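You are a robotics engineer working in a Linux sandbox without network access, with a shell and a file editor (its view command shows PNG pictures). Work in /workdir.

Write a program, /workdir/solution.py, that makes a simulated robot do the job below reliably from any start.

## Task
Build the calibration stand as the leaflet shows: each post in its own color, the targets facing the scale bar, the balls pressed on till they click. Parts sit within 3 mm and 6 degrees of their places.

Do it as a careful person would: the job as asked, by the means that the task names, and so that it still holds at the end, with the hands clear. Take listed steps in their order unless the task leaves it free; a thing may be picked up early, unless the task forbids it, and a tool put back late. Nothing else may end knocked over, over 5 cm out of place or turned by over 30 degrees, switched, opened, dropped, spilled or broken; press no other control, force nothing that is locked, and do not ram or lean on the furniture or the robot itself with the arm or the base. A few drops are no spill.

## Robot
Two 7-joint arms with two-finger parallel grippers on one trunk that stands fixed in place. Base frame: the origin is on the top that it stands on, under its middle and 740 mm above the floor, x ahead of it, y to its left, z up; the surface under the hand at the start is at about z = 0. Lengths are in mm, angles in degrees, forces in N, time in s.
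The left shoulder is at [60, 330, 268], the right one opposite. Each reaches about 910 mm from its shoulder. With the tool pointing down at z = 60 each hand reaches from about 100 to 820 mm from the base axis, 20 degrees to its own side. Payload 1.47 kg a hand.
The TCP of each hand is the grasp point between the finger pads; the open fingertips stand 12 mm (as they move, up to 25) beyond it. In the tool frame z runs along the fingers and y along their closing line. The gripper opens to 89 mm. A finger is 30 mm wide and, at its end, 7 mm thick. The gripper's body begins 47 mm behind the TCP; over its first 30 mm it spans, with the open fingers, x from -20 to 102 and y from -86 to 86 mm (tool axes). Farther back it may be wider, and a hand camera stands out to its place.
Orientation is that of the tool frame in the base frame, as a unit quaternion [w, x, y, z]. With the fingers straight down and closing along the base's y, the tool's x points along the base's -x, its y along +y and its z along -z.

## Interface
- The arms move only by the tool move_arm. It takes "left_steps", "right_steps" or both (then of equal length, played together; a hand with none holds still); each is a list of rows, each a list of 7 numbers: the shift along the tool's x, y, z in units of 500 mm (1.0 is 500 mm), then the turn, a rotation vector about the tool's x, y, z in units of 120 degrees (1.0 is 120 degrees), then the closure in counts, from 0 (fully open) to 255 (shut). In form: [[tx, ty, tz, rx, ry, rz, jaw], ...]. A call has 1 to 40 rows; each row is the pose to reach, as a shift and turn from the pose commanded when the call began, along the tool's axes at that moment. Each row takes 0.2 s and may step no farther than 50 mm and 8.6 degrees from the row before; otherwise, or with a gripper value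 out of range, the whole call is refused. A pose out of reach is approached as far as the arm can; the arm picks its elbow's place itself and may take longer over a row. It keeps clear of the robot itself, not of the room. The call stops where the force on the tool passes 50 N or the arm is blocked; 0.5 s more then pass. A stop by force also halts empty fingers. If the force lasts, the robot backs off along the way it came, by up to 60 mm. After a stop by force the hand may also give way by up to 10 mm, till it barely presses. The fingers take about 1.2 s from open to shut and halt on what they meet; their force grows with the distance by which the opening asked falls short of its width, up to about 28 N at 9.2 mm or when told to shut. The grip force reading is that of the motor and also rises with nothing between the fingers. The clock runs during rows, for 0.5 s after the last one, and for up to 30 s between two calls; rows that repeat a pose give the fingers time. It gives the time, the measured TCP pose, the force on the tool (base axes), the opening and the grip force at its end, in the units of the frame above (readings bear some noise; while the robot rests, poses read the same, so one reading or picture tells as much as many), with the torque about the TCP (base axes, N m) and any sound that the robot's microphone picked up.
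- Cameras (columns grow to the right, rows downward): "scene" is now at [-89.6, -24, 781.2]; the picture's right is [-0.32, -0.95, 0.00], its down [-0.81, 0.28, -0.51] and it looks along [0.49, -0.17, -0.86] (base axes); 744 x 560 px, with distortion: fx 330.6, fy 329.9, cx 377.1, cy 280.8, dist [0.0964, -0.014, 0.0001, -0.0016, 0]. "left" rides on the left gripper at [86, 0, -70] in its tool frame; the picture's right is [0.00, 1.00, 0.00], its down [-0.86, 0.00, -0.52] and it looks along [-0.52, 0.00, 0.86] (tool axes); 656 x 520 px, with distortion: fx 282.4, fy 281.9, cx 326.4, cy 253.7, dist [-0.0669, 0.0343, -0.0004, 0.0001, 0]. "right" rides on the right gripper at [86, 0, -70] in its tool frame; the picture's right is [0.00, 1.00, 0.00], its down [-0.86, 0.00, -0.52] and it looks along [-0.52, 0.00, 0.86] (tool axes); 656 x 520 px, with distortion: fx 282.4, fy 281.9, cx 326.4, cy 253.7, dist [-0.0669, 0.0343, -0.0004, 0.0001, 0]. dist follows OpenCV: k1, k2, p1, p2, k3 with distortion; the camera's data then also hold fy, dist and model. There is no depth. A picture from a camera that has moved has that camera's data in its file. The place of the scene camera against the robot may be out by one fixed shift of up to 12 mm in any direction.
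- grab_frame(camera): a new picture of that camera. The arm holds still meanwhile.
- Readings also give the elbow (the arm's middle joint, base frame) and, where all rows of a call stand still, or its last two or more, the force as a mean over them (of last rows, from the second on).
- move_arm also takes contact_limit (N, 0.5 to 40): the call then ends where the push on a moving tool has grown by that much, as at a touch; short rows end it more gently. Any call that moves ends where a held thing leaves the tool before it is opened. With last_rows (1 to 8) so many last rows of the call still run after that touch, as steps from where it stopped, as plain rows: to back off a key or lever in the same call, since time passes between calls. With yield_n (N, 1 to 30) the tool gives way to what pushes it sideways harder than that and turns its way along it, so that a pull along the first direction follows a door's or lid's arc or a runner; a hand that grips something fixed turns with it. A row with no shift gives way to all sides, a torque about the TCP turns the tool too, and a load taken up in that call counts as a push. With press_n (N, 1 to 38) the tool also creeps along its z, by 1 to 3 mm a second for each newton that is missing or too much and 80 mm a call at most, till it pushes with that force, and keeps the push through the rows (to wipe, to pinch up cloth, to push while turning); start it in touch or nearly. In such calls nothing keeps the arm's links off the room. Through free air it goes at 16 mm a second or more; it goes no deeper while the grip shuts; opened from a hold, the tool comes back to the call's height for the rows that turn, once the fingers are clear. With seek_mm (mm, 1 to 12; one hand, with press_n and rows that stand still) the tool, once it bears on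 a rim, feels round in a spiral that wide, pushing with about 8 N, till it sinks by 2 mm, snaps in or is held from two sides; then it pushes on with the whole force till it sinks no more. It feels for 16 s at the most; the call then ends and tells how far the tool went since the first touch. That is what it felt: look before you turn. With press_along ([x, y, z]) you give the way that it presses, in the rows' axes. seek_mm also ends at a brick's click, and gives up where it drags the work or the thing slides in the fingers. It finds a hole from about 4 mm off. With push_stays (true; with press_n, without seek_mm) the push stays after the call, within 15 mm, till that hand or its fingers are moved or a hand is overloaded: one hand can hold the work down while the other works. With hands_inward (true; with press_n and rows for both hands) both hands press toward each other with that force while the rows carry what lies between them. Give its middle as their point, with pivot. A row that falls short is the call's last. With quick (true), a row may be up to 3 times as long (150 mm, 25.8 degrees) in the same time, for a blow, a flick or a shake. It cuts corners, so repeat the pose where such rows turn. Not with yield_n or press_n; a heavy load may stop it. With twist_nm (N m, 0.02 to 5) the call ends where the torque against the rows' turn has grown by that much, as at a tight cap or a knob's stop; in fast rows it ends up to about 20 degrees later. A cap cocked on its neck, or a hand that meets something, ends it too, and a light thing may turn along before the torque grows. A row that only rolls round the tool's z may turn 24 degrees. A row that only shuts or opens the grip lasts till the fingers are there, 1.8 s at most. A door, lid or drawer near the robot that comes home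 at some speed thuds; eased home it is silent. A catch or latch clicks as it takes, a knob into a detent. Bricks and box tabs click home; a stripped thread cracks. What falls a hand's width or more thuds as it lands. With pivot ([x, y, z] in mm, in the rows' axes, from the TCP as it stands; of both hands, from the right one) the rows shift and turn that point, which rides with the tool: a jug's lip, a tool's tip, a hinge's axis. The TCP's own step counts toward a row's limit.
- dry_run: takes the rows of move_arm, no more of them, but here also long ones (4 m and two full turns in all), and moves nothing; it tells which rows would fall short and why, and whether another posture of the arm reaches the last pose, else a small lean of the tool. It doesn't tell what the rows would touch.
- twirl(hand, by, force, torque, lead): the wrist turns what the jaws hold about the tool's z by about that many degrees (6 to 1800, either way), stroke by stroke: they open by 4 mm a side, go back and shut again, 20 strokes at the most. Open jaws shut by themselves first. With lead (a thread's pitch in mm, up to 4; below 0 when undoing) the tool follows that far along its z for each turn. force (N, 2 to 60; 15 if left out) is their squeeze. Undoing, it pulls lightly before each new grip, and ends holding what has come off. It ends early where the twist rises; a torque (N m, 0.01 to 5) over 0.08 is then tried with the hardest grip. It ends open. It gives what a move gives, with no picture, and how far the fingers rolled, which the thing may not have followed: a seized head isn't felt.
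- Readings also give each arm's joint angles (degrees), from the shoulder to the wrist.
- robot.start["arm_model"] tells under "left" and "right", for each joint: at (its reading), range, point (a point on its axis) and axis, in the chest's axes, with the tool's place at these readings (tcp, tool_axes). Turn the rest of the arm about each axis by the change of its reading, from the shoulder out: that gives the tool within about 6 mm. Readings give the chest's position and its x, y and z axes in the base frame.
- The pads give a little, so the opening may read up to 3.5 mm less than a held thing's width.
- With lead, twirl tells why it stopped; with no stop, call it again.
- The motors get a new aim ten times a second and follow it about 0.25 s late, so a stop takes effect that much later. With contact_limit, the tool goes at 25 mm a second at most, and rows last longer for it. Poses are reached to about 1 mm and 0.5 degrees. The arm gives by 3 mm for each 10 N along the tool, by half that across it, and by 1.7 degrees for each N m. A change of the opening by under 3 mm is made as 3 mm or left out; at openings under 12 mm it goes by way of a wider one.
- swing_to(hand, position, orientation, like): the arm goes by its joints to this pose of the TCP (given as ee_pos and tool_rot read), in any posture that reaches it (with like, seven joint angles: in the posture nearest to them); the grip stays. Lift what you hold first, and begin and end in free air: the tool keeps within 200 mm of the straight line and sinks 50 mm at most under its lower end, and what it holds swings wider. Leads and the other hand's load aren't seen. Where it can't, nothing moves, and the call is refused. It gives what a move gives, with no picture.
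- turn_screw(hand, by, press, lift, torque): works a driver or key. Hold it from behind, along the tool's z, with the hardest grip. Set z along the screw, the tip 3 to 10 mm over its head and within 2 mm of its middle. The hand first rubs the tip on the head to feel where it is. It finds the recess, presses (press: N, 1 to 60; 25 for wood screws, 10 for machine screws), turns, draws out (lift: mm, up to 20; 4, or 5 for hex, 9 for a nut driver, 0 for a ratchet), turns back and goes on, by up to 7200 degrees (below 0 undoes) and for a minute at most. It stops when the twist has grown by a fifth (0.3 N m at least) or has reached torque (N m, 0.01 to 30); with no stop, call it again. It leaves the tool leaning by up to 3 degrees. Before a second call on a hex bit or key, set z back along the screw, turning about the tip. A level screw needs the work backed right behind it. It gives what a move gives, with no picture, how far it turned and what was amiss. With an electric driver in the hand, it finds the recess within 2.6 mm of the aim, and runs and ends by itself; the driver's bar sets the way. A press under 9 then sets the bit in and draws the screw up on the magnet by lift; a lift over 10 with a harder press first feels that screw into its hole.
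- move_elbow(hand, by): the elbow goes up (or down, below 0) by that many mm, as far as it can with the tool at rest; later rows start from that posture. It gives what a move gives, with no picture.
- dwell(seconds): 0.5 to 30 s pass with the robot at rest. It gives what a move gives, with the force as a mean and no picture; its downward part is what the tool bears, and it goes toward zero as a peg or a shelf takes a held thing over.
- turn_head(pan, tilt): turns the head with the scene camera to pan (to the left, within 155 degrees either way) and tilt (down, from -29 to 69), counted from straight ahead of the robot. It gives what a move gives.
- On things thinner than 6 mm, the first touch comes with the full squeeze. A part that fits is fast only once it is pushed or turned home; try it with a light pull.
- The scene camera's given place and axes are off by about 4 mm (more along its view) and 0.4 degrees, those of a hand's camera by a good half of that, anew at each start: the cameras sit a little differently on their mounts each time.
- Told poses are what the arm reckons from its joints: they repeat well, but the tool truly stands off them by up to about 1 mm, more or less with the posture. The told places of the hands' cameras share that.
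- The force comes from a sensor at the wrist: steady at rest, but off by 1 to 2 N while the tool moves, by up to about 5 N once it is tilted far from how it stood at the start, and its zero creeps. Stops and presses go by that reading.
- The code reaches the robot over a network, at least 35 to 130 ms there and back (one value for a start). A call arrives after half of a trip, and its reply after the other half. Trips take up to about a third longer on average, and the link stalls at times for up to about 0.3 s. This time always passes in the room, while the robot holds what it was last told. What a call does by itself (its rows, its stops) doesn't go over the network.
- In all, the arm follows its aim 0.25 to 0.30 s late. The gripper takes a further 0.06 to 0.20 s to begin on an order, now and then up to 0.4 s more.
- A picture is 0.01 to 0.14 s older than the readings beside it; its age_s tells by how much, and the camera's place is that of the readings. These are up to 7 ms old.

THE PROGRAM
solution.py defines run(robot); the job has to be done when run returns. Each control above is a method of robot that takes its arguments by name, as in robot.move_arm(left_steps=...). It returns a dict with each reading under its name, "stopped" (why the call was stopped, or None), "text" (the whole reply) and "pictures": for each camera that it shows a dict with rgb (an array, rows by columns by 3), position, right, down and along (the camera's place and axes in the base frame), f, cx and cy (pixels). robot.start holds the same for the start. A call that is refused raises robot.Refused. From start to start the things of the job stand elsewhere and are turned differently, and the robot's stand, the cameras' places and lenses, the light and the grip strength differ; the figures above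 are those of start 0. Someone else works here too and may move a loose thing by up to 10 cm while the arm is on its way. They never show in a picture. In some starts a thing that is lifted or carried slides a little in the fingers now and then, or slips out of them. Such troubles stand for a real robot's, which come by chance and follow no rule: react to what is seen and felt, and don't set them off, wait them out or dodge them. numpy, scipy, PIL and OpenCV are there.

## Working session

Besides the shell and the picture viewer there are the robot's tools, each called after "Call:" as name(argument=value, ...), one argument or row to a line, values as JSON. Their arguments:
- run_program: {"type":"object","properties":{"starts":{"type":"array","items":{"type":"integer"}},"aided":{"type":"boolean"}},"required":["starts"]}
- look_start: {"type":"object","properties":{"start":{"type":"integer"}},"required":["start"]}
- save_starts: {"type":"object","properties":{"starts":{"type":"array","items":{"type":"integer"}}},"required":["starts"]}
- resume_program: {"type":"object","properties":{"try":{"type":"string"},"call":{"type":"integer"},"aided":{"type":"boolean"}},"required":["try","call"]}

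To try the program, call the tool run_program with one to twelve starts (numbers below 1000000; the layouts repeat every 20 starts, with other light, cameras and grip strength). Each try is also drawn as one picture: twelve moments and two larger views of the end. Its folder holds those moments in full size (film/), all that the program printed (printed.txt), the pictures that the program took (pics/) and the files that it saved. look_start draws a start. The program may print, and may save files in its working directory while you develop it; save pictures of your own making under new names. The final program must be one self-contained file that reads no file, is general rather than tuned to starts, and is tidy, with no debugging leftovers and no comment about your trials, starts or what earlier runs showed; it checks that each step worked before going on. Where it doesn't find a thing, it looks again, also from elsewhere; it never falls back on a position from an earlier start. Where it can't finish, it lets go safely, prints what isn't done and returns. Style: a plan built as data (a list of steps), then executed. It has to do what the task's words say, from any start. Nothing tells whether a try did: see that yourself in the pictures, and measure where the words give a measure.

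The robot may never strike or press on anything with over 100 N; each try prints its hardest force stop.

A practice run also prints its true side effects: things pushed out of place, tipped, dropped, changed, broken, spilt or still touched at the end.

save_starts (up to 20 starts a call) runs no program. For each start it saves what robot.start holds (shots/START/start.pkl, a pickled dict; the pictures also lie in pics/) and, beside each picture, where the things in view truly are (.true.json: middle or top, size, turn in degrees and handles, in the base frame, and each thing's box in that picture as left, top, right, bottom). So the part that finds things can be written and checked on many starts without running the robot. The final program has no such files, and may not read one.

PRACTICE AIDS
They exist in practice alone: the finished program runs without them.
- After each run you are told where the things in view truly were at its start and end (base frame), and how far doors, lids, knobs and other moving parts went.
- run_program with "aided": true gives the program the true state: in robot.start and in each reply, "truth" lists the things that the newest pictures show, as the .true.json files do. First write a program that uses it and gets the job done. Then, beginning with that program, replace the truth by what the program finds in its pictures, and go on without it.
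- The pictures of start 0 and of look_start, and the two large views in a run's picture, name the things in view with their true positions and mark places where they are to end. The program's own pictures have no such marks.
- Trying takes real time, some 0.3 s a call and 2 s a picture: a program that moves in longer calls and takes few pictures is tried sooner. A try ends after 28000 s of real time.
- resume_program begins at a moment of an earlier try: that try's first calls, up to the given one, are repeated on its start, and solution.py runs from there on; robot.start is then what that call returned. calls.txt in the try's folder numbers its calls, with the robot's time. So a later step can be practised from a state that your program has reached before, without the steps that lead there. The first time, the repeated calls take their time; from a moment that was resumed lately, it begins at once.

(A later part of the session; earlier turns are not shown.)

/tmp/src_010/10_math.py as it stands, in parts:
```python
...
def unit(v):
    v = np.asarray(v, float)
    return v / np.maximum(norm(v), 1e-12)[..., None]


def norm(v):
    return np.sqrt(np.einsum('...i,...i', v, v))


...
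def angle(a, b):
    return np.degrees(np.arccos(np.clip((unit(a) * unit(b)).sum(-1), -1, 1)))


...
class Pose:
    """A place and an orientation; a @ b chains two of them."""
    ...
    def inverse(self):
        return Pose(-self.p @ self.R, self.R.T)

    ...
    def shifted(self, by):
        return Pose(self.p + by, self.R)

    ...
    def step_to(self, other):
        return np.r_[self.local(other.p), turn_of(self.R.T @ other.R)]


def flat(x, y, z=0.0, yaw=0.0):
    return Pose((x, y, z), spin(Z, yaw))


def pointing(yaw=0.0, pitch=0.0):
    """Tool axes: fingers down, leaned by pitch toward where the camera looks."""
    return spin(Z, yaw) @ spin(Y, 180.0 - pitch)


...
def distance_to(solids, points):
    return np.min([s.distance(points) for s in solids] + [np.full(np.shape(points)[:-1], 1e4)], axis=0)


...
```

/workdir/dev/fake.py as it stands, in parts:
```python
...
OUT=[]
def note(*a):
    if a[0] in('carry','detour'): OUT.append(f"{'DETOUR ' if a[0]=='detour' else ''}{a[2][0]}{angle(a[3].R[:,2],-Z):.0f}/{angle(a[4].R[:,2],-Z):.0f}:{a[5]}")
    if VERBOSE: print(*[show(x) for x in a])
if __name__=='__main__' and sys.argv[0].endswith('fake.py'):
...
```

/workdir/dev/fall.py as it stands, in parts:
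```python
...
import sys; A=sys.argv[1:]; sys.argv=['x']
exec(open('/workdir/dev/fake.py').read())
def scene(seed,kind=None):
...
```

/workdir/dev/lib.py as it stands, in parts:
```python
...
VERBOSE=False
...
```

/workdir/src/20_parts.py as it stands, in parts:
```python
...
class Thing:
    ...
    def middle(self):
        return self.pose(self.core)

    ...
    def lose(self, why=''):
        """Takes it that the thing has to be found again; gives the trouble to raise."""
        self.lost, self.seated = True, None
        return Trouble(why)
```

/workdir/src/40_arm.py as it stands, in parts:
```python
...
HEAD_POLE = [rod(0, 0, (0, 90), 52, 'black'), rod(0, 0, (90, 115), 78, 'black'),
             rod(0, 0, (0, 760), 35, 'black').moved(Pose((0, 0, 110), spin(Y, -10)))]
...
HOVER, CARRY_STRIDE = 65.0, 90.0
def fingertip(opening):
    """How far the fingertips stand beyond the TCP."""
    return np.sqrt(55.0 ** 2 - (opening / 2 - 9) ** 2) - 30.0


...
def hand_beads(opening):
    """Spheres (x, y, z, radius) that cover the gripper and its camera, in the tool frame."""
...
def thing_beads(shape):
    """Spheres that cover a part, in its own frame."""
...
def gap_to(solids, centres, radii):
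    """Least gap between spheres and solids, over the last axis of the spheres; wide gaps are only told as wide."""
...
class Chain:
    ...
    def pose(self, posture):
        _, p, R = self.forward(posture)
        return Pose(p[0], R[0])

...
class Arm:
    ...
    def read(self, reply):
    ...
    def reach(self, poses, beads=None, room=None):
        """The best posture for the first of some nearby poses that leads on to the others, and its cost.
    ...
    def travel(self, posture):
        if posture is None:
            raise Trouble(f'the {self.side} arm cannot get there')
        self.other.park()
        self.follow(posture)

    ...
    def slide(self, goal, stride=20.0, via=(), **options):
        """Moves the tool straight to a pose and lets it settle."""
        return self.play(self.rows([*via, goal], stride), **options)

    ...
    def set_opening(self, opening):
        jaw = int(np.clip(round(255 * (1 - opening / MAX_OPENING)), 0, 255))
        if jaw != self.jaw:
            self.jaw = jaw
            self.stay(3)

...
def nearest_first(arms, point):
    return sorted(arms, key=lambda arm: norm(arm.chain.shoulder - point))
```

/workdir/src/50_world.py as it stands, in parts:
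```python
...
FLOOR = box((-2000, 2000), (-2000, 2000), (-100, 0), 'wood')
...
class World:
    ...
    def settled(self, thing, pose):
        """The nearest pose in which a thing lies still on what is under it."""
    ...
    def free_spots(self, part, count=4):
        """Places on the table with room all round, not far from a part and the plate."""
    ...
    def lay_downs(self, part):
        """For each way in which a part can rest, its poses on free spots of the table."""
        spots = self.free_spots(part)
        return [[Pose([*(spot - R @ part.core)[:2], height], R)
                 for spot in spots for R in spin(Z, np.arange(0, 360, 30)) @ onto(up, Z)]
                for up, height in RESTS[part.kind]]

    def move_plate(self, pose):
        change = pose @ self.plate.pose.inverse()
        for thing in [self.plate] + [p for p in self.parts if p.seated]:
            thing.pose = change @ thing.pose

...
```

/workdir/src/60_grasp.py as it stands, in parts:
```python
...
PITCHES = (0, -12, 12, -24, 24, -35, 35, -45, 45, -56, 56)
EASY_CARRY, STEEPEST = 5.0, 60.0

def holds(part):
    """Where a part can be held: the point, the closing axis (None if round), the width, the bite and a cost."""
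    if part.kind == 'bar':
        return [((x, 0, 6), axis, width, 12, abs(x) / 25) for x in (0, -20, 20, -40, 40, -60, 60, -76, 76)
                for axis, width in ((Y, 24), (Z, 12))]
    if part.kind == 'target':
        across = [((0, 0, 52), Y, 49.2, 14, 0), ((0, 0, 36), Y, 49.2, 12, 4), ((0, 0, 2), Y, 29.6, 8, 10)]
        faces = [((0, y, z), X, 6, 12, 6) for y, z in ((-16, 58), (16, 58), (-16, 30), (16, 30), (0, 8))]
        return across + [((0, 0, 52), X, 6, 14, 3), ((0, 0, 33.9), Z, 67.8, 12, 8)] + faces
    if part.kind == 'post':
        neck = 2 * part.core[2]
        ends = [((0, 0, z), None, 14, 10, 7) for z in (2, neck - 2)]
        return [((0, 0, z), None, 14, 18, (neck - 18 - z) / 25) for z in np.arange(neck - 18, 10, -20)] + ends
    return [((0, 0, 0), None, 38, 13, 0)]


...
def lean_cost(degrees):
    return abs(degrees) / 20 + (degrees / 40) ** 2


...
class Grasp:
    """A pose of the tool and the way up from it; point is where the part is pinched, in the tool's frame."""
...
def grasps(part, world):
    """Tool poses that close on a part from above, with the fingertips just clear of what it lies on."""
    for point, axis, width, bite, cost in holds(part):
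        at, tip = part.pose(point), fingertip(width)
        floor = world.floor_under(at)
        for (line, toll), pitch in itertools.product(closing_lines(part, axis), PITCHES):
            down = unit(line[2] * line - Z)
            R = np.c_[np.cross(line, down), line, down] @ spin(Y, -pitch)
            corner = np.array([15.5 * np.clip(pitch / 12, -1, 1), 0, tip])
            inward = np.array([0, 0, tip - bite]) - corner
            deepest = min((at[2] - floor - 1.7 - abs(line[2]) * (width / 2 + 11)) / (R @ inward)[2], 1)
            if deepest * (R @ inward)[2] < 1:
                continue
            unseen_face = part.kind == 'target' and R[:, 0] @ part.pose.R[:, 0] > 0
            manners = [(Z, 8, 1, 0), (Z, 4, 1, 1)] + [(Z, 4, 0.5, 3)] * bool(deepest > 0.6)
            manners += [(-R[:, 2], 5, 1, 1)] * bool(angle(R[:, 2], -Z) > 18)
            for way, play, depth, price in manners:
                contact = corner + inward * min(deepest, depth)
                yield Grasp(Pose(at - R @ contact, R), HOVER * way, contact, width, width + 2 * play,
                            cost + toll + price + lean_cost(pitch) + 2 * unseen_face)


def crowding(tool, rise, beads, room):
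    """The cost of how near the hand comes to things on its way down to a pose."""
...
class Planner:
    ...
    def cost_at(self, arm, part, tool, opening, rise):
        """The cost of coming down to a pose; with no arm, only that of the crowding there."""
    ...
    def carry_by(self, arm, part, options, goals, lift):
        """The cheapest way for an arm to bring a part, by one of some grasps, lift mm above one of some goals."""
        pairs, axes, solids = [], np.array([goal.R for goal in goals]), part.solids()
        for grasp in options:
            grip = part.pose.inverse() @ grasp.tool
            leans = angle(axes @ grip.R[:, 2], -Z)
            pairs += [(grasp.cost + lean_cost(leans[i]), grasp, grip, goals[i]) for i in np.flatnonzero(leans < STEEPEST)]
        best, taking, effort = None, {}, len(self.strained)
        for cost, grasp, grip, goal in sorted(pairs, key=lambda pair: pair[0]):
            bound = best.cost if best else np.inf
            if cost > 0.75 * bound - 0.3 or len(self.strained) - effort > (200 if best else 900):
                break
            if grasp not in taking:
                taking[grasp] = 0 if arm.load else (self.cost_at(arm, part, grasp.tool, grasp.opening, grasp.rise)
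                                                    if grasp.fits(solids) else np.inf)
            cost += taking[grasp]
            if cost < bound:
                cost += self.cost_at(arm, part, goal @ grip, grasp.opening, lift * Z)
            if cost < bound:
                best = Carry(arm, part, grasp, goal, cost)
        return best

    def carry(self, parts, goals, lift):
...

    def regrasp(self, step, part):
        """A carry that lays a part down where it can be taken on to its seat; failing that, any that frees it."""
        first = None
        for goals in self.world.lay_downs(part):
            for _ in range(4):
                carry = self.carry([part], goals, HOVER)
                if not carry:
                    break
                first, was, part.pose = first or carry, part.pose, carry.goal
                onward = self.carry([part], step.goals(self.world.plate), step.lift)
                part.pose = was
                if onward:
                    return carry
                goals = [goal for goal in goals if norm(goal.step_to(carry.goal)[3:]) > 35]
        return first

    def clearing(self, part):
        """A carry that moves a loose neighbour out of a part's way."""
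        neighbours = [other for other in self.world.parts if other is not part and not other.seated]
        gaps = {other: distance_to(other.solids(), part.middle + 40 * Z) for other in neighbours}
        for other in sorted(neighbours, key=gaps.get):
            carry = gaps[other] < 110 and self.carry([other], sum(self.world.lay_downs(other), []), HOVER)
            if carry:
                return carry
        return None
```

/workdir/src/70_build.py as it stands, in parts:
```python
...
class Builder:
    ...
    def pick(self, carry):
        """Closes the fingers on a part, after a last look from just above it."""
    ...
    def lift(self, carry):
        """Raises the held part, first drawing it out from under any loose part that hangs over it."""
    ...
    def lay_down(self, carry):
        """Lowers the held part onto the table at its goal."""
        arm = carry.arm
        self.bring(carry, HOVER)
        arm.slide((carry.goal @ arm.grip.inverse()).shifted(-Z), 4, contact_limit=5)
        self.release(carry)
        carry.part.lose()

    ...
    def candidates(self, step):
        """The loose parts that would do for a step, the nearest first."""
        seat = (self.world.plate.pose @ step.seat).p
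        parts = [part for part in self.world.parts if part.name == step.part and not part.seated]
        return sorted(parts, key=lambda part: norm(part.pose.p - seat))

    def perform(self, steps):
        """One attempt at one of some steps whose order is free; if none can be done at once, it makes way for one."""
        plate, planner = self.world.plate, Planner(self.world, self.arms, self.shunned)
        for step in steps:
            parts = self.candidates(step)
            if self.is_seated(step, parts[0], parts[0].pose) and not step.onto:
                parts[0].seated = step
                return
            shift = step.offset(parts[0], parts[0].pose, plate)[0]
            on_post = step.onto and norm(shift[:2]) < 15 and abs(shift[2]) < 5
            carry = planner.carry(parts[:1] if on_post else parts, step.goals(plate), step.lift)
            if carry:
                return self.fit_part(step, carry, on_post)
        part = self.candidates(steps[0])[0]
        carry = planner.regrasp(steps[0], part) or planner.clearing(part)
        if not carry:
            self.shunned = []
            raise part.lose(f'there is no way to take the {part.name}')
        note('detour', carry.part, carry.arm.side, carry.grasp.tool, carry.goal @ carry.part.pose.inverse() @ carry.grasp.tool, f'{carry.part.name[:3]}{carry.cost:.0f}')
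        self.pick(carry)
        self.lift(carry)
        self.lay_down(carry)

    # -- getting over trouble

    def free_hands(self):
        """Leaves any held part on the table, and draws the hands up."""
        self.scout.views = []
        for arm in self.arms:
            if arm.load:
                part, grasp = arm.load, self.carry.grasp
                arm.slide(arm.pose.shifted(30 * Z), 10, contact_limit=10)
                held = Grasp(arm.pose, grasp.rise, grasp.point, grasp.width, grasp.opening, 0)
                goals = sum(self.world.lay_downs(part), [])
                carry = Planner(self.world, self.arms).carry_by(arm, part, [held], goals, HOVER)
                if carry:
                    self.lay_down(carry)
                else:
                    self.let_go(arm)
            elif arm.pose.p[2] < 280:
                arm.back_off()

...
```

View /workdir/v/a.png

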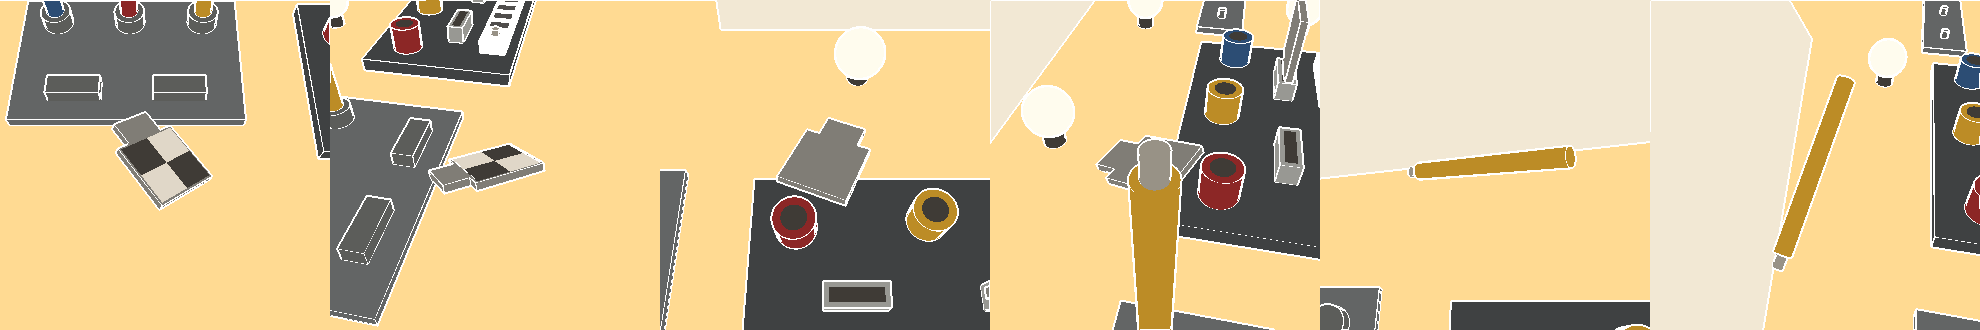

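```bash
cd /workdir && export OMP_NUM_THREADS=1 OPENBLAS_NUM_THREADS=1 && python3 - <<'E'
p='/workdir/src/60_grasp.py'; s=open(p).read()
s=s.replace("""            manners = [(Z, 8, 1, 0), (Z, 4, 1, 1)] + [(Z, 4, 0.5, 3)] * bool(deepest > 0.6)
            manners += [(-R[:, 2], 5, 1, 1)] * bool(angle(R[:, 2], -Z) > 18)
            for way, play, depth, price in manners:
                contact = corner + inward * min(deepest, depth)
                yield Grasp(Pose(at - R @ contact, R), HOVER * way, contact, width, width + 2 * play,
                            cost + toll + price + lean_cost(pitch) + 2 * unseen_face)
""","""            deep, shallow = corner + deepest * inward, corner + 0.25 * inward
            manners = [(Z, 8, deep, 0), (Z, 4, deep, 1)]
            manners += [(-R[:, 2], 5, deep, 1)] * bool(angle(R[:, 2], -Z) > 18)
            manners += [(Z, 4, corner + 0.5 * inward, 3)] * bool(deepest > 0.6)
            manners += [(-R[:, 2], 6, shallow * [-1, 1, 1], 6)] * bool(abs(pitch) > 30 and at[2] - floor > 30)
            for way, play, contact, price in manners:
                yield Grasp(Pose(at - R @ contact, R), HOVER * way, contact, width, width + 2 * play,
                            cost + toll + price + lean_cost(pitch) + 2 * unseen_face)
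""")
s=s.replace("across = [((0, 0, 52), Y, 49.2, 14, 0), ((0, 0, 36), Y, 49.2, 12, 4), ((0, 0, 2), Y, 29.6, 8, 10)]",
"across = [((0, 0, z), Y, 49.2, 14, abs(z - 52) / 3) for z in (52, 62, 40, 28)] + [((0, 0, 4), Y, 29.6, 8, 10)]")
i=s.index("    def regrasp(self, step, part):")
s=s[:i]+'''    def regrasp(self, step, part):
        """A carry that lays a part down so that it can be taken on to its seat."""
        for goals in self.world.lay_downs(part):
            for _ in range(4):
                carry = goals and self.carry([part], goals, HOVER)
                if not carry:
                    break
                was, part.pose = part.pose, carry.goal
                onward = self.carry([part], step.goals(self.world.plate), step.lift)
                part.pose = was
                if onward:
                    return carry
                goals = [goal for goal in goals if norm(goal.step_to(carry.goal)[3:]) > 35]
        return None

    def removal(self, part):
        """A carry that takes a part, as it lies, to a free spot; the fingers may keep it a little off the table."""
        carries = (self.carry([part], self.world.drop_offs(part, height), HOVER) for height in (0, 6, 14))
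        return next(filter(None, carries), None)

    def clearing(self, part):
        """A carry that moves a loose neighbour out of a part's way."""
        neighbours = [other for other in self.world.parts if other is not part and not other.seated]
        gaps = {other: distance_to(other.solids(), part.middle + 40 * Z) for other in neighbours}
        carries = (self.removal(other) for other in sorted(neighbours, key=gaps.get) if gaps[other] < 110)
        return next(filter(None, carries), None)

    def shove(self, part):
        """An arm, and the poses between which its shut fingertips push a part toward more room; or None."""
        beads, hand, solids = thing_beads(part.shape), hand_beads(0), part.solids()
        centres, radii, others = part.pose(beads[:, :3]), beads[:, 3], self.world.solids(part) + HEAD_POLE
        options = []
        for yaw, aside in itertools.product(range(0, 360, 20), (0, -15, 15)):
            frame = flat(*part.middle[:2], 0, yaw) @ flat(0, aside)
            way, local = frame.R[:, 0], frame.local(centres)
            gaps = gap_to(others, centres + Z + np.multiply.outer((0, 8, 20, 35, SHOVE), way)[:, None], radii)
            inside = np.abs(local[:, 1]) < 7 + radii
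            if gaps.min() < min(gaps[0], 0) - 1 or not inside.any():
                continue
            x, _, z = (local - np.outer(radii, X))[inside][(local[:, 0] - radii - local[:, 2] / 4)[inside].argmin()]
            room = min(distance_to(others, part.middle + SHOVE * way), 60)
            for turn, pitch, drop in itertools.product((90, -90, 0, 180), (0, -15, 15, -30, 30), (8, 4, 1.5)):
                R = pointing(turn, pitch)
                tips = hand[hand[:, 2] > fingertip(0) - 12, :3] @ R.T
                tool = frame @ Pose((x - 4 - tips[:, 0].max(), -tips[:, 1].mean(), z - drop - tips[:, 2].min()), R)
                options.append((lean_cost(pitch) + (abs(aside) - drop) / 4 - room / 5, tool, way))
        for _, tool, way in sorted(options, key=lambda option: option[0]):
            path = [tool.shifted(share * SHOVE * way) for share in (0, 0.25, 0.5, 0.75, 1)]
            if (all(norm(other.step_to(tool)) > 12 for other in self.shunned)
                    and crowding(tool, HOVER * Z, hand, solids + [FLOOR]) < np.inf
                    and all(self.cost_at(None, part, pose, 0, HOVER * Z) < np.inf for pose in path)):
                for arm in nearest_first(self.arms, part.middle):
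                    if arm.reach([tool.shifted(HOVER * Z), tool, path[-1]], hand)[0] is not None:
                        return arm, tool, path[-1]
        return None
'''
s=s.replace("EASY_CARRY, STEEPEST = 5.0, 60.0","EASY_CARRY, STEEPEST, SHOVE = 5.0, 60.0, 50.0")
open(p,'w').write(s)
p='/workdir/src/50_world.py'; s=open(p).read()
s=s.replace('''    def move_plate(self''','''    def drop_offs(self, part, height):
        """Poses of a part, tilted as it is, at some height over free spots of the table."""
        beads = thing_beads(part.shape)
        lowest = (part.pose(beads[:, :3])[:, 2] - beads[:, 3]).min()
        return [flat(*spot[:2], height - lowest, yaw) @ part.pose.shifted(-part.middle * [1, 1, 0])
                for spot in self.free_spots(part) for yaw in range(0, 360, 30)]

    def move_plate(self''')
open(p,'w').write(s)
p='/workdir/src/70_build.py'; s=open(p).read()
i,j=s.index("        part = self.candidates(steps[0])[0]"),s.index("    # -- getting over trouble")
s=s[:i]+'''        return self.make_way(steps[0], self.candidates(steps[0])[0], planner)

'''+s[j:]
s=s.replace('''    def free_hands(self):''','''    def make_way(self, step, part, planner):
        """Lays a part down afresh, else pushes it free, else clears its neighbours away."""
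        carry = planner.regrasp(step, part) or planner.removal(part)
        shove = not carry and planner.shove(part)
        carry = carry or not shove and planner.clearing(part)
        if carry:
            note('detour', carry.part, carry.arm.side, carry.grasp.tool, carry.goal @ carry.part.pose.inverse() @ carry.grasp.tool, f'{carry.part.name[:3]}{carry.cost:.0f}')
            self.pick(carry)
            self.lift(carry)
            self.lay_down(carry)
        elif shove:
            self.push_free(part, *shove)
        else:
            self.shunned = []
            raise part.lose(f'there is no way to take the {part.name}')

    def push_free(self, part, arm, start, end):
        """Pushes a part along gently with the shut fingertips."""
        note('shove', part, arm.side, start, end, '')
        self.shunned.append(start)
        self.scout.views = []
        arm.set_opening(0)
        arm.travel(arm.reach([start.shifted(HOVER * Z), start, end])[0])
        part.lose()
        if not arm.slide(start, 5, contact_limit=5)['stopped']:
            arm.slide(end, 5, contact_limit=5)
        arm.slide(arm.pose.shifted(HOVER * Z), 15, via=[arm.pose.shifted(4 * unit(start.p - end.p))])

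    def free_hands(self):''')
s=s.replace("""                goals = sum(self.world.lay_downs(part), [])
""","""                goals = sum(self.world.lay_downs(part), self.world.drop_offs(part, 3))
""")
open(p,'w').write(s)
p='/workdir/dev/fake.py'; s=open(p).read()
s=s.replace("""    if VERBOSE: print""","""    if a[0]=='shove':
        OUT.append(f"DETOUR-SHOVE{a[2][0]}{angle(a[3].R[:,2],-Z):.0f}"); a[1].pose=W[0].settled(a[1],a[1].pose.shifted((a[4].p-a[3].p)*.9))
    if VERBOSE: print""").replace("OUT=[]","OUT=[]; W=[]").replace("    return b\n","""    def lay_down(carry,_l=b.lay_down): _l(carry); carry.part.pose=w.settled(carry.part,carry.part.pose)
    b.lay_down=lay_down; W[:]=[w]
    return b
""")
open(p,'w').write(s)
E
(timeout 560 python3 dev/fall.py - 54,58,129,29,12,20,26 > /tmp/r1.txt 2>&1 & timeout 560 python3 dev/fall.py - 113,127,53,103,101 > /tmp/r2.txt 2>&1; wait); cat /tmp/r1.txt /tmp/r2.txt
```

```text
54 [325.   0.] ok  target rest 0 lean [-79. 226.  13.] DETOUR l24/2:tar15 l45/45:9.1  7s
58 [275.   0.] ok  target rest 1 lean [81. 66. 15.] r35/39:18.2  1s
129 [275.   0.] ok  yellow post rest 0 lean [157.  92.  45.] l12/12:3.8 l0/0:0.7 DETOUR l0/0:yel2 l45/45:9.4  60s
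29 [ 325. -150.] ok  scale bar rest 1  [ -51. -259.    6.] DETOUR r35/55:sca10 r45/45:18.4  26s
12 [225. 100.] ok  target rest 5 lean [  4. 160.  28.] DETOUR l57/7:tar24 l35/55:8.7  8s
20 [225.   0.] ok  target rest 0 lean [ 29. 107.  40.] DETOUR r62/52:tar21 DETOUR l24/24:tar8 l0/0:0.6  26s
26 [225.   0.] ok  blue post rest 0 lean [ 54. 224.  38.] l12/12:2.6 DETOUR l35/3:blu14 l35/55:10.5  16s
113 [325. -50.] ok  scale bar rest 2 lean [-80. -90.  40.] DETOUR r56/54:sca12 l56/34:16.8  36s
127 [275.   0.] ok  scale bar rest 2 lean [-96. -84.  19.] DETOUR l47/40:sca18 l45/45:17.0  22s
53 [275. -50.] ok  scale bar rest 2  [-28. -18.  30.] DETOUR l35/55:sca13 l45/45:17.5  19s
103 [275.   0.] ok  target rest 0 lean [ 39. -38.  29.] DETOUR r18/18:tar19 l56/34:13.8  3s
101 [325.   0.] ok  ball rest 1  [ 89. -75.  19.] DETOUR r12/12:bal14 r12/56:7.2  6s
```

```bash
cd /workdir && export OMP_NUM_THREADS=1 OPENBLAS_NUM_THREADS=1 && sed -i 's/goals = sum(self.world.lay_downs(part), self.world.drop_offs(part, 3))/goals = sum(self.world.lay_downs(part), []) + self.world.drop_offs(part, 3)/' src/70_build.py && python3 dev/fake.py 10 13 17 && ./build.sh dev/spy.py && cat dev/sum.py && df -h /workdir | tail -1; du -sh runs; (nohup python3 dev/fall.py 200 150 > /tmp/f1.txt 2>&1 &)
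```

```text
10 True l12/12:5.7 l12/12:3.5 l12/12:2.7 l0/0:0.2 l0/0:0.5 l0/0:0.6 l0/0:0.2 r12/12:2.2 r0/0:0.3 swings 67 cpu 10
13 True r0/0:3.3 r0/0:4.3 r12/12:5.3 r0/0:0.4 r24/24:3.9 l0/0:1.1 l0/0:0.4 r0/0:0.5 r0/0:1.1 swings 65 cpu 35
17 True l0/0:4.0 l12/12:4.4 l24/24:5.1 l0/0:0.6 l12/12:2.1 l12/12:2.1 l0/0:0.2 r12/12:4.7 l24/24:4.9 swings 76 cpu 31
2094 solution.py
import sys,glob,re
exec(open('/workdir/dev/lib.py').read())
# usage: sum.py NNN  -> initial finds against truth, troubles, odd insertions
for d in sorted(glob.glob(f'/workdir/runs/{sys.argv[1]}_*')):
    st=int(d.split('start')[1]); L=open(d+'/log.txt').read().split('\n'); out=[]
    n=int([re.search(r'\[(\d+)\] picture',l) for l in L[[i for i,l in enumerate(L) if l.startswith(('carry','detour','END'))][0]:] if 'picture' in l][0].group(1)) if any(l.startswith('carry') for l in L) else None
    if n:
        w=run_view(d.split('/')[-1],n).w; T=[true_pose(t) for t in truth(st) if true_pose(t)]
        for th in w.things:
            c=[p for nm,p in T if nm==th.name]
            if th.lost: out.append(th.name+' LOST')
            elif c and th.kind in RESTS:
                p=min(c,key=lambda p:norm(p.p-th.pose.p)); e=norm(p.p-th.pose.p); a=angle(p.R[:,2],th.pose.R[:,2])
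                if 2.5<e<40 or (a>3 and e<40): out.append(f'{th.name} {e:.1f}/{a:.0f}')
    ins=[float(re.findall(r'-?[\d.]+',l.split(']')[0])[2]) for l in L if l.startswith('insert')]
    low=[l.split('#')[0][6:]+re.search(r'#\d+',l).group(0)+' '+re.search(r'share (\S+)',l).group(1) for l in L if l.startswith('sight') and float(re.search(r'share (\S+)',l).group(1))<.6]
    print(st,'init',out,'ins',np.round(ins,1).tolist(),'low',low,'thud',sum('thud' in l for l in L),'refused',sum('REFUSED' in l for l in L),[l for l in L if l.startswith('END')][0][4:])
/dev/vda        252G  3.4G   78G   5% /
1.9G	runs
```

Call:
run_program(
  starts=[30,31,33,34,35,36,37,38,39,25],
)

```text
start 30: the simulator could not run this start; take another

start 31: the program ran to its end; ended at 1001 s after 342 calls; force stops 0; side effects: none; picture: runs/011_start31/film.png
truly, at the start (base frame, mm): blue post middle [330.0, 315.0, 64.0], turned -90.0 degrees; red post middle [330.0, 255.0, 49.0], turned -90.0 degrees; yellow post middle [330.0, 195.0, 79.0], turned -90.0 degrees; checkered target middle [260.0, 295.0, 43.0], turned -90.0 degrees; checkered target middle [260.0, 215.0, 43.0], turned -90.0 degrees; scale bar middle [125.0, -201.0, 6.0], turned -22.0 degrees; white ball middle [324.0, -335.0, 33.0], turned -19.0 degrees; white ball middle [244.0, -328.0, 24.0], turned -150.0 degrees; white ball middle [393.0, -92.0, 24.0], turned -162.0 degrees; leaflet middle [558.0, 53.0, 133.0], turned -83.0 degrees; calibration plate middle [275.0, 0.0, 20.0], turned -90.0 degrees
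truly, at the end (base frame, mm): blue post middle [330.0, 315.0, 64.0], turned -90.0 degrees; red post middle [330.0, 255.0, 49.0], turned -90.0 degrees; yellow post middle [330.0, 195.0, 79.0], turned -90.0 degrees; checkered target middle [260.0, 295.0, 43.0], turned -90.0 degrees; checkered target middle [260.0, 215.0, 43.0], turned -90.0 degrees; scale bar middle [75.0, -284.0, 6.0], turned -52.0 degrees; white ball middle [324.0, -335.0, 33.0], turned -19.0 degrees; white ball middle [244.0, -328.0, 24.0], turned -150.0 degrees; white ball middle [393.0, -92.0, 24.0], turned -162.0 degrees
Going back over it: the fingers missed the scale bar.
Going back over it: the scale bar is not where it was.
Going back over it: the scale bar is not where it was.
Going back over it: the scale bar is not where it was.
Going back over it: there is no way to take the scale bar.
Going back over it: there is no way to take the scale bar.
Going back over it: the scale bar is not where it was.
Going back over it: the right arm has no clear way.
Going back over it: the right arm has no clear way.
Going back over it: there is no way to take the scale bar.
Going back over it: the right arm has no clear way.
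Going back over it: the right arm has no clear way.
Going back over it: the right arm has no clear way.
Not done: scale bar on its pins.
Not done: target in the right slot, facing the bar.
Not done: target in the left slot, facing the bar.
Not done: yellow post in its socket.
Not done: blue post in its socket.
Not done: red post in its socket.
Not done: ball pressed on the red post.
Not done: ball pressed on the blue post.
Not done: ball pressed on the yellow post.
The stand could not be checked as finished.

start 33: the program ran to its end; ended at 946 s after 405 calls; force stops 0; side effects: none; picture: runs/011_start33/film.png
truly, at the start (base frame, mm): blue post middle [330.0, 415.0, 64.0], turned -90.0 degrees; red post middle [330.0, 355.0, 49.0], turned -90.0 degrees; yellow post middle [330.0, 295.0, 79.0], turned -90.0 degrees; checkered target middle [260.0, 395.0, 43.0], turned -90.0 degrees; checkered target middle [260.0, 315.0, 43.0], turned -90.0 degrees; scale bar middle [335.0, -313.0, 6.0], turned 173.0 degrees; white ball middle [423.0, 161.0, 24.0], turned 87.0 degrees; white ball middle [149.0, -73.0, 24.0], turned 8.0 degrees; white ball middle [215.0, -65.0, 24.0], turned -84.0 degrees; leaflet middle [588.0, -20.0, 133.0], turned -84.0 degrees; calibration plate middle [275.0, 100.0, 20.0], turned -90.0 degrees; camera lens middle [640.0, 680.0, 40.0], turned -90.0 degrees
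truly, at the end (base frame, mm): blue post middle [310.0, 15.0, 73.0], turned -77.0 degrees; red post middle [310.0, 185.0, 58.0], turned -61.0 degrees; yellow post middle [315.0, 100.0, 88.0], turned -54.0 degrees; checkered target middle [267.0, 148.0, 52.0], turned -90.0 degrees; checkered target middle [267.0, 52.0, 52.0], turned -90.0 degrees; scale bar middle [227.0, 100.0, 24.0], turned -90.0 degrees; white ball middle [315.0, 100.0, 172.0], turned 136.0 degrees; white ball middle [310.0, 15.0, 142.0], turned 15.0 degrees; white ball middle [310.0, 185.0, 112.0], turned -117.0 degrees
Going back over it: the ball is not where it was.
Going back over it: the ball won't go in.
The stand is built and checked.

start 34: the program ran to its end; ended at 738 s after 340 calls; force stops 0; side effects: none; picture: runs/011_start34/film.png
truly, at the start (base frame, mm): blue post middle [380.0, 315.0, 64.0], turned -90.0 degrees; red post middle [380.0, 255.0, 49.0], turned -90.0 degrees; yellow post middle [380.0, 195.0, 79.0], turned -90.0 degrees; checkered target middle [310.0, 295.0, 43.0], turned -90.0 degrees; checkered target middle [310.0, 215.0, 43.0], turned -90.0 degrees; scale bar middle [321.0, -244.0, 6.0], turned -75.0 degrees; white ball middle [189.0, -301.0, 24.0], turned 29.0 degrees; white ball middle [293.0, -393.0, 24.0], turned 49.0 degrees; white ball middle [532.0, -303.0, 24.0], turned 59.0 degrees; leaflet middle [614.0, 26.0, 133.0], turned -106.0 degrees; calibration plate middle [325.0, 0.0, 20.0], turned -90.0 degrees
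truly, at the end (base frame, mm): blue post middle [360.0, -85.0, 73.0], turned -122.0 degrees; red post middle [360.0, 85.0, 58.0], turned -103.0 degrees; yellow post middle [365.0, 0.0, 88.0], turned -136.0 degrees; checkered target middle [317.0, 48.0, 52.0], turned -91.0 degrees; checkered target middle [317.0, -48.0, 52.0], turned -90.0 degrees; scale bar middle [277.0, 0.0, 24.0], turned -90.0 degrees; white ball middle [365.0, 0.0, 172.0], turned -20.0 degrees; white ball middle [360.0, -85.0, 142.0], turned 111.0 degrees; white ball middle [360.0, 85.0, 112.0], turned -168.0 degrees
The stand is built and checked.

start 35: the simulator could not run this start; take another

start 36: the simulator could not run this start; take another

start 37: the program ran to its end; ended at 2206 s after 1039 calls; force stops 0; side effects: none; picture: runs/011_start37/film.png
truly, at the start (base frame, mm): blue post middle [280.0, 315.0, 64.0], turned -90.0 degrees; red post middle [280.0, 255.0, 49.0], turned -90.0 degrees; yellow post middle [280.0, 195.0, 79.0], turned -90.0 degrees; checkered target middle [210.0, 295.0, 43.0], turned -90.0 degrees; checkered target middle [210.0, 215.0, 43.0], turned -90.0 degrees; scale bar middle [222.0, -299.0, 6.0], turned -79.0 degrees; white ball middle [63.0, -151.0, 24.0], turned -17.0 degrees; white ball middle [93.0, -219.0, 24.0], turned 109.0 degrees; white ball middle [300.0, -186.0, 33.0], turned 75.0 degrees; leaflet middle [556.0, -10.0, 133.0], turned -71.0 degrees; calibration plate middle [225.0, 0.0, 20.0], turned -90.0 degrees
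truly, at the end (base frame, mm): blue post middle [280.0, 315.0, 64.0], turned -90.0 degrees; red post middle [280.0, 255.0, 49.0], turned -90.0 degrees; yellow post middle [280.0, 195.0, 79.0], turned -90.0 degrees; checkered target middle [210.0, 295.0, 43.0], turned -90.0 degrees; checkered target middle [210.0, 215.0, 43.0], turned -90.0 degrees; scale bar middle [341.0, 480.0, 85.0], turned 180.0 degrees; white ball middle [63.0, -151.0, 24.0], turned -17.0 degrees; white ball middle [93.0, -219.0, 24.0], turned 109.0 degrees; white ball middle [300.0, -186.0, 33.0], turned 75.0 degrees
Going back over it: the scale bar slipped out of the fingers.
Going back over it: the scale bar slipped out of the fingers.
Going back over it: the scale bar slipped out of the fingers.
Going back over it: the scale bar is not where it was.
Going back over it: the scale bar is nowhere to be seen.
Going back over it: there is no way to take the scale bar.
Going back over it: the scale bar is nowhere to be seen.
Going back over it: the scale bar is nowhere to be seen.
Going back over it: there is no way to take the scale bar.
Going back over it: the scale bar is not where it was.
Going back over it: the scale bar is nowhere to be seen.
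Going back over it: the scale bar is nowhere to be seen.
Not done: scale bar on its pins.
Not done: target in the right slot, facing the bar.
Not done: target in the left slot, facing the bar.
Not done: yellow post in its socket.
Not done: blue post in its socket.
Not done: red post in its socket.
Not done: ball pressed on the red post.
Not done: ball pressed on the blue post.
Not done: ball pressed on the yellow post.
The stand could not be checked as finished.

start 38: the simulator could not run this start; take another

start 39: the program ran to its end; ended at 691 s after 324 calls; force stops 0; side effects: none; picture: runs/011_start39/film.png
truly, at the start (base frame, mm): blue post middle [330.0, 415.0, 64.0], turned -90.0 degrees; red post middle [330.0, 355.0, 49.0], turned -90.0 degrees; yellow post middle [330.0, 295.0, 79.0], turned -90.0 degrees; checkered target middle [260.0, 395.0, 43.0], turned -90.0 degrees; checkered target middle [260.0, 315.0, 43.0], turned -90.0 degrees; scale bar middle [120.0, -171.0, 6.0], turned 54.0 degrees; white ball middle [126.0, 9.0, 24.0], turned -31.0 degrees; white ball middle [222.0, -206.0, 24.0], turned -99.0 degrees; white ball middle [289.0, -318.0, 24.0], turned 68.0 degrees; leaflet middle [524.0, 27.0, 133.0], turned -78.0 degrees; calibration plate middle [275.0, 100.0, 20.0], turned -90.0 degrees; camera lens middle [640.0, 680.0, 40.0], turned -90.0 degrees
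truly, at the end (base frame, mm): blue post middle [310.0, 15.0, 73.0], turned -149.0 degrees; red post middle [310.0, 185.0, 58.0], turned -169.0 degrees; yellow post middle [315.0, 100.0, 88.0], turned -121.0 degrees; checkered target middle [267.0, 148.0, 52.0], turned -90.0 degrees; checkered target middle [267.0, 52.0, 52.0], turned -90.0 degrees; scale bar middle [227.0, 100.0, 24.0], turned -90.0 degrees; white ball middle [310.0, 185.0, 112.0], turned 146.0 degrees; white ball middle [310.0, 15.0, 142.0], turned -102.0 degrees; white ball middle [315.0, 100.0, 172.0], turned 73.0 degrees
The stand is built and checked.

start 25: the program ran to its end; ended at 831 s after 385 calls; force stops 0; side effects: none; picture: runs/011_start25/film.png
truly, at the start (base frame, mm): blue post middle [380.0, 265.0, 64.0], turned -90.0 degrees; red post middle [380.0, 205.0, 49.0], turned -90.0 degrees; yellow post middle [380.0, 145.0, 79.0], turned -90.0 degrees; checkered target middle [310.0, 245.0, 43.0], turned -90.0 degrees; checkered target middle [310.0, 165.0, 43.0], turned -90.0 degrees; scale bar middle [110.0, -151.0, 6.0], turned -163.0 degrees; white ball middle [244.0, -272.0, 24.0], turned -113.0 degrees; white ball middle [470.0, -28.0, 24.0], turned 125.0 degrees; white ball middle [316.0, -224.0, 24.0], turned -170.0 degrees; calibration plate middle [325.0, -50.0, 20.0], turned -90.0 degrees; leaflet middle [655.0, 42.0, 133.0], turned -78.0 degrees
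truly, at the end (base frame, mm): blue post middle [356.0, -133.0, 73.0], turned 129.0 degrees; red post middle [358.0, 38.0, 58.0], turned -180.0 degrees; yellow post middle [362.0, -48.0, 88.0], turned 57.0 degrees; checkered target middle [315.0, 0.0, 52.0], turned -91.0 degrees; checkered target middle [313.0, -95.0, 52.0], turned -91.0 degrees; scale bar middle [275.0, -47.0, 24.0], turned -91.0 degrees; white ball middle [363.0, -48.0, 172.0], turned -132.0 degrees; white ball middle [358.0, 38.0, 112.0], turned 62.0 degrees; white ball middle [356.0, -133.0, 142.0], turned 164.0 degrees
Going back over it: the scale bar doesn't seem to sit right.
Going back over it: the target slipped out of the fingers.
Going back over it: the blue post is not where it was.
The stand is built and checked.
```

```bash
cd /workdir && cat /tmp/f1.txt | cut -c1-200; pgrep -f fall.py; grep -n "TROUBLE\|^carry\|^detour\|^shove\|^found scale\|left the tool" runs/011_start37/log.txt | cut -c1-190 | head -40
```

```text
207 [ 275. -100.] ok  target rest 0  [116. 183.   3.] DETOUR l0/0:tar8 l45/45:9.7  4s
209 [325.   0.] ok  target rest 1  [-57. 113.  21.] DETOUR r35/55:tar18 DETOUR l24/24:tar14 l45/45:18.3  22s
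212 [ 325. -150.] ok  red post rest 0 lean [86. 84. 18.] DETOUR l0/0:red6 l45/45:9.6  26s
220 [275. -50.] BAD ball rest 1  [-206.   29.   19.] there is no way to take the ball;  4s
228 [275. 100.] ok  red post rest 0  [ 34. 245.  16.] DETOUR l12/12:red8 l35/55:11.2  45s
230 [275.   0.] ok  scale bar rest 3  [-69. -41.  30.] DETOUR r45/45:sca9 r45/45:18.4 l45/45:16.9 the right arm has no clear way;  100s
237 [275. -50.] ok  blue post rest 0 lean [  7. 116.  38.] l0/0:1.2 DETOUR l35/8:blu19 r56/34:10.1  103s
240 [225.   0.] ok  red post rest 0 lean [  9. 172.  23.] DETOUR r12/12:red5 r35/55:10.0  97s
242 [325.   0.] ok  scale bar rest 1  [ -11. -271.    6.] DETOUR r45/45:sca10 r45/45:16.9  46s
244 [275. 100.] ok  scale bar rest 1  [-115. -219.    6.] DETOUR r35/55:sca10 r45/45:17.7  39s
246 [325.   0.] ok  target rest 1  [116. 133.   3.] DETOUR l0/0:tar3 l35/55:9.5  5s
254 [325. -50.] ok  blue post rest 0  [ 25. -28.  25.] l0/0:0.3 DETOUR l12/12:blu12 r56/34:15.4  11s
265 [325.   0.] ok  target rest 3  [-67. 137.  25.] DETOUR l35/55:tar15 l0/0:1.6  10s
273 [ 275. -100.] ok  target rest 1  [-114. -200.    3.] r0/0:0.7 DETOUR r35/35:tar15 r35/55:12.1  8s
279 [275.   0.] ok  scale bar rest 1 lean [ -43. -124.   31.] DETOUR r58/50:sca16 r45/45:18.2  40s
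285 [325.   0.] ok  scale bar rest 1  [ -46. -247.    6.] DETOUR l35/55:sca16 r56/34:17.3 r45/45:15.4 the left arm has no clear way;  56s
291 [325. -50.] ok  target rest 0  [-179.   99.    3.] l12/12:2.8 DETOUR l0/0:tar2 l45/45:9.5  2s
292 [275. 100.] ok  ball rest 1  [  9. 106.  37.] r12/12:3.0 r12/12:2.2 DETOUR l12/12:bal15 l35/33:6.4  18s
294 [ 275. -100.] ok  red post rest 0  [ 95. 212.   7.] DETOUR-SHOVEl30 l35/55:12.1  12s
297 [ 325. -150.] ok  scale bar rest 2  [ -70. -125.   12.] DETOUR l45/45:sca12 l45/45:16.3  27s
298 [225.  50.] ok  blue post rest 0  [ 24. 108.  25.] l12/12:2.2 DETOUR l0/0:blu14 l35/55:10.2  15s
299 [325.   0.] ok  ball rest 1  [-178. -256.   19.] r0/0:0.7 r0/0:0.4 DETOUR l12/12:bal2 l45/26:13.7 the left arm cannot get there;  20s
303 [325.  50.] ok  target rest 4  [-47. 282.  25.] r0/0:0.3 DETOUR l35/55:tar18 l0/0:1.2  8s
304 [275. -50.] ok  red post rest 0  [ 83. 140.   7.] DETOUR r12/12:red6 r35/55:9.7  8s
305 [325.   0.] ok  ball rest 1  [97.  3. 19.] l12/12:2.1 r12/12:2.2 DETOUR r12/12:bal7 r12/56:7.2  12s
307 [275. 100.] ok  red post rest 0  [-90. 139.   7.] DETOUR r24/24:red17 l45/45:13.2  8s
308 [225. 100.] BAD ball rest 1  [55. 40. 37.] r12/12:4.5 r24/24:5.8 there is no way to take the ball;  15s
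309 [275.   0.] ok  target rest 0  [-131.  114.    3.] DETOUR l12/12:tar4 l45/45:12.1  5s
317 [325. 100.] ok  ball rest 1  [96. 33. 19.] DETOUR l0/0:bal8 l35/33:6.8  5s
322 [325. -50.] ok  target rest 0 lean [-77.  93.  20.] DETOUR r38/6:tar7 r45/45:10.0  6s
323 [325.   0.] ok  target rest 3  [-84. 254.  25.] DETOUR l35/55:tar15 l0/0:2.5  5s
324 [225.  50.] ok  target rest 0  [ 16. 259.  12.] DETOUR l12/12:tar27 l35/55:13.5  7s
325 [ 325. -150.] ok  blue post rest 0  [-64. 337.   7.] l45/45:11.6 l56/34:10.1 the left arm cannot get there;  6s
326 [325. 100.] ok  scale bar rest 3  [-133. -180.   12.] DETOUR r35/55:sca10 r45/45:16.8 r45/45:15.8 the right arm has no clear way;  37s
330 [275.   0.] BAD ball rest 1  [57. 42. 37.] there is no way to take the ball;  7s
332 [325.  50.] ok  target rest 1 lean [   6. -109.   26.] r0/0:0.3 DETOUR r37/37:tar26 r35/55:9.0  5s
334 [225. 100.] ok  blue post rest 0  [ 25. 239.  16.] l12/12:2.4 DETOUR l12/12:blu10 r56/34:12.6  13s
339 [ 325. -150.] ok  target rest 1  [  7. 115.  21.] DETOUR l12/12:tar16 l35/55:9.4  5s
340 [325. -50.] ok  ball rest 1  [   9. -108.   37.] r0/0:0.4 DETOUR r24/24:bal19 DETOUR l35/35:bal18 l45/23:9.4 the right arm has no clear way; the left arm cannot get there;  23s
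345 [325. -50.] ok  red post rest 0  [ 47. 155.   7.] DETOUR-SHOVEl0 l35/55:13.5  4s
347 [275. 100.] ok  target rest 1  [-39. 170.  12.] DETOUR l35/55:tar20 l45/45:15.3  6s
349 [275. -50.] ok  yellow post rest 0  [-26.  98.  25.] l12/12:2.2 l0/0:1.2 DETOUR l12/12:yel11 l45/45:9.8  21s
63:found scale bar [ 222.5 -299.7    0. ] z[0. 0. 1.] yaw101.2 seen 833 share 0.94 
88:found scale bar [ 222.7 -299.4   -0. ] z[-0.02 -0.    1.  ] yaw101.2 seen 820 share 0.86 
123:carry scale bar on its pins left [ 218.6 -281.8   31.2] z[ 0.1  -0.4  -0.91] yaw100.7 [176.8 -18.   49.4] z[ 0.    0.41 -0.91] yaw-90.0 9.0 
152: [111] t288 move_ l {'contact_limit': 6} [177.1, -17.6, 98.5] F [0.2, -0.2, 0.3] op 0.0  STOP:  row 3 : the held thing left the tool  
153:TROUBLE the scale bar slipped out of the fingers 
166:found scale bar [186.8   0.3  29.8] z[ 1.   -0.02  0.02] yaw-90.9 seen 493 share 0.83 
167:detour scale bar left [192.4  -7.7  48.5] z[ 0.02  0.71 -0.71] yaw-90.0 [436.1 430.7  93. ] z[-0.61  0.35 -0.71] yaw150.0 sca10 
184: [140] t364 swing l  [436.5, 430.6, 336.6] F [0.1, 0.5, 0.6] op 0.0 off0 STOP: stopped : the held thing left the tool heard: thud 
185:TROUBLE the scale bar slipped out of the fingers 
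196:found scale bar [315.6 492.   11.9] z[-0.  0. -1.] yaw-40.2 seen 356 share 0.87 
197:detour scale bar left [321.1 487.4  30.3] z[-0.54  0.46 -0.71] yaw139.8 [344.4 500.   92.2] z[-0.71 -0.   -0.71] yaw-0.0 sca9 
208: [161] t428 swing l  [323.3, 492.9, 103.9] F [0.6, 1.7, 0.9] op 0.0 off159 STOP: stopped : the held thing left the tool  
209:TROUBLE the scale bar slipped out of the fingers 
223:found scale bar [323.  492.8  11.9] z[-0. -0. -1.] yaw-47.9 seen 378 share 0.79 
224:detour scale bar left [327.9 487.5  30.3] z[-0.47  0.52 -0.71] yaw132.0 [364.4 480.   92.2] z[-0.71 -0.   -0.71] yaw-0.0 sca9 
306:found scale bar [553.2 196.4 180.3] z[-0.41  0.91 -0.05] yaw13.3 seen 131 share 0.89 
307:carry scale bar on its pins left [539.7 223.9 182.6] z[ 0.47 -0.7  -0.54] yaw-83.3 [176.9  -3.5  48.7] z[ 0.   0.6 -0.8] yaw-90.1 16.3 
313:TROUBLE the scale bar is not where it was 
411:TROUBLE the scale bar is nowhere to be seen 
449:found scale bar [ 660.  -178.1   81.5] z[0.81 0.57 0.11] yaw135.8 seen 70 share 0.63 
450:TROUBLE there is no way to take the scale bar 
532:TROUBLE the scale bar is nowhere to be seen 
623:TROUBLE the scale bar is nowhere to be seen 
684:found scale bar [642.    9.5  30.8] z[ 0.83  0.27 -0.48] yaw-71.3 seen 102 share 0.75 
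685:TROUBLE there is no way to take the scale bar 
741:found scale bar [602.5 134.5  55.8] z[-0.9  -0.35  0.25] yaw109.7 seen 119 share 0.66 
742:detour scale bar left [569.3 214.2  71.4] z[ 0.17 -0.82 -0.54] yaw-48.7 [ 434.7 -336.9  172.4] z[ 0.41 -0.24 -0.88] yaw150.0 sca15 
749:TROUBLE the scale bar is not where it was 
838:TROUBLE the scale bar is nowhere to be seen 
917:TROUBLE the scale bar is nowhere to be seen 
```

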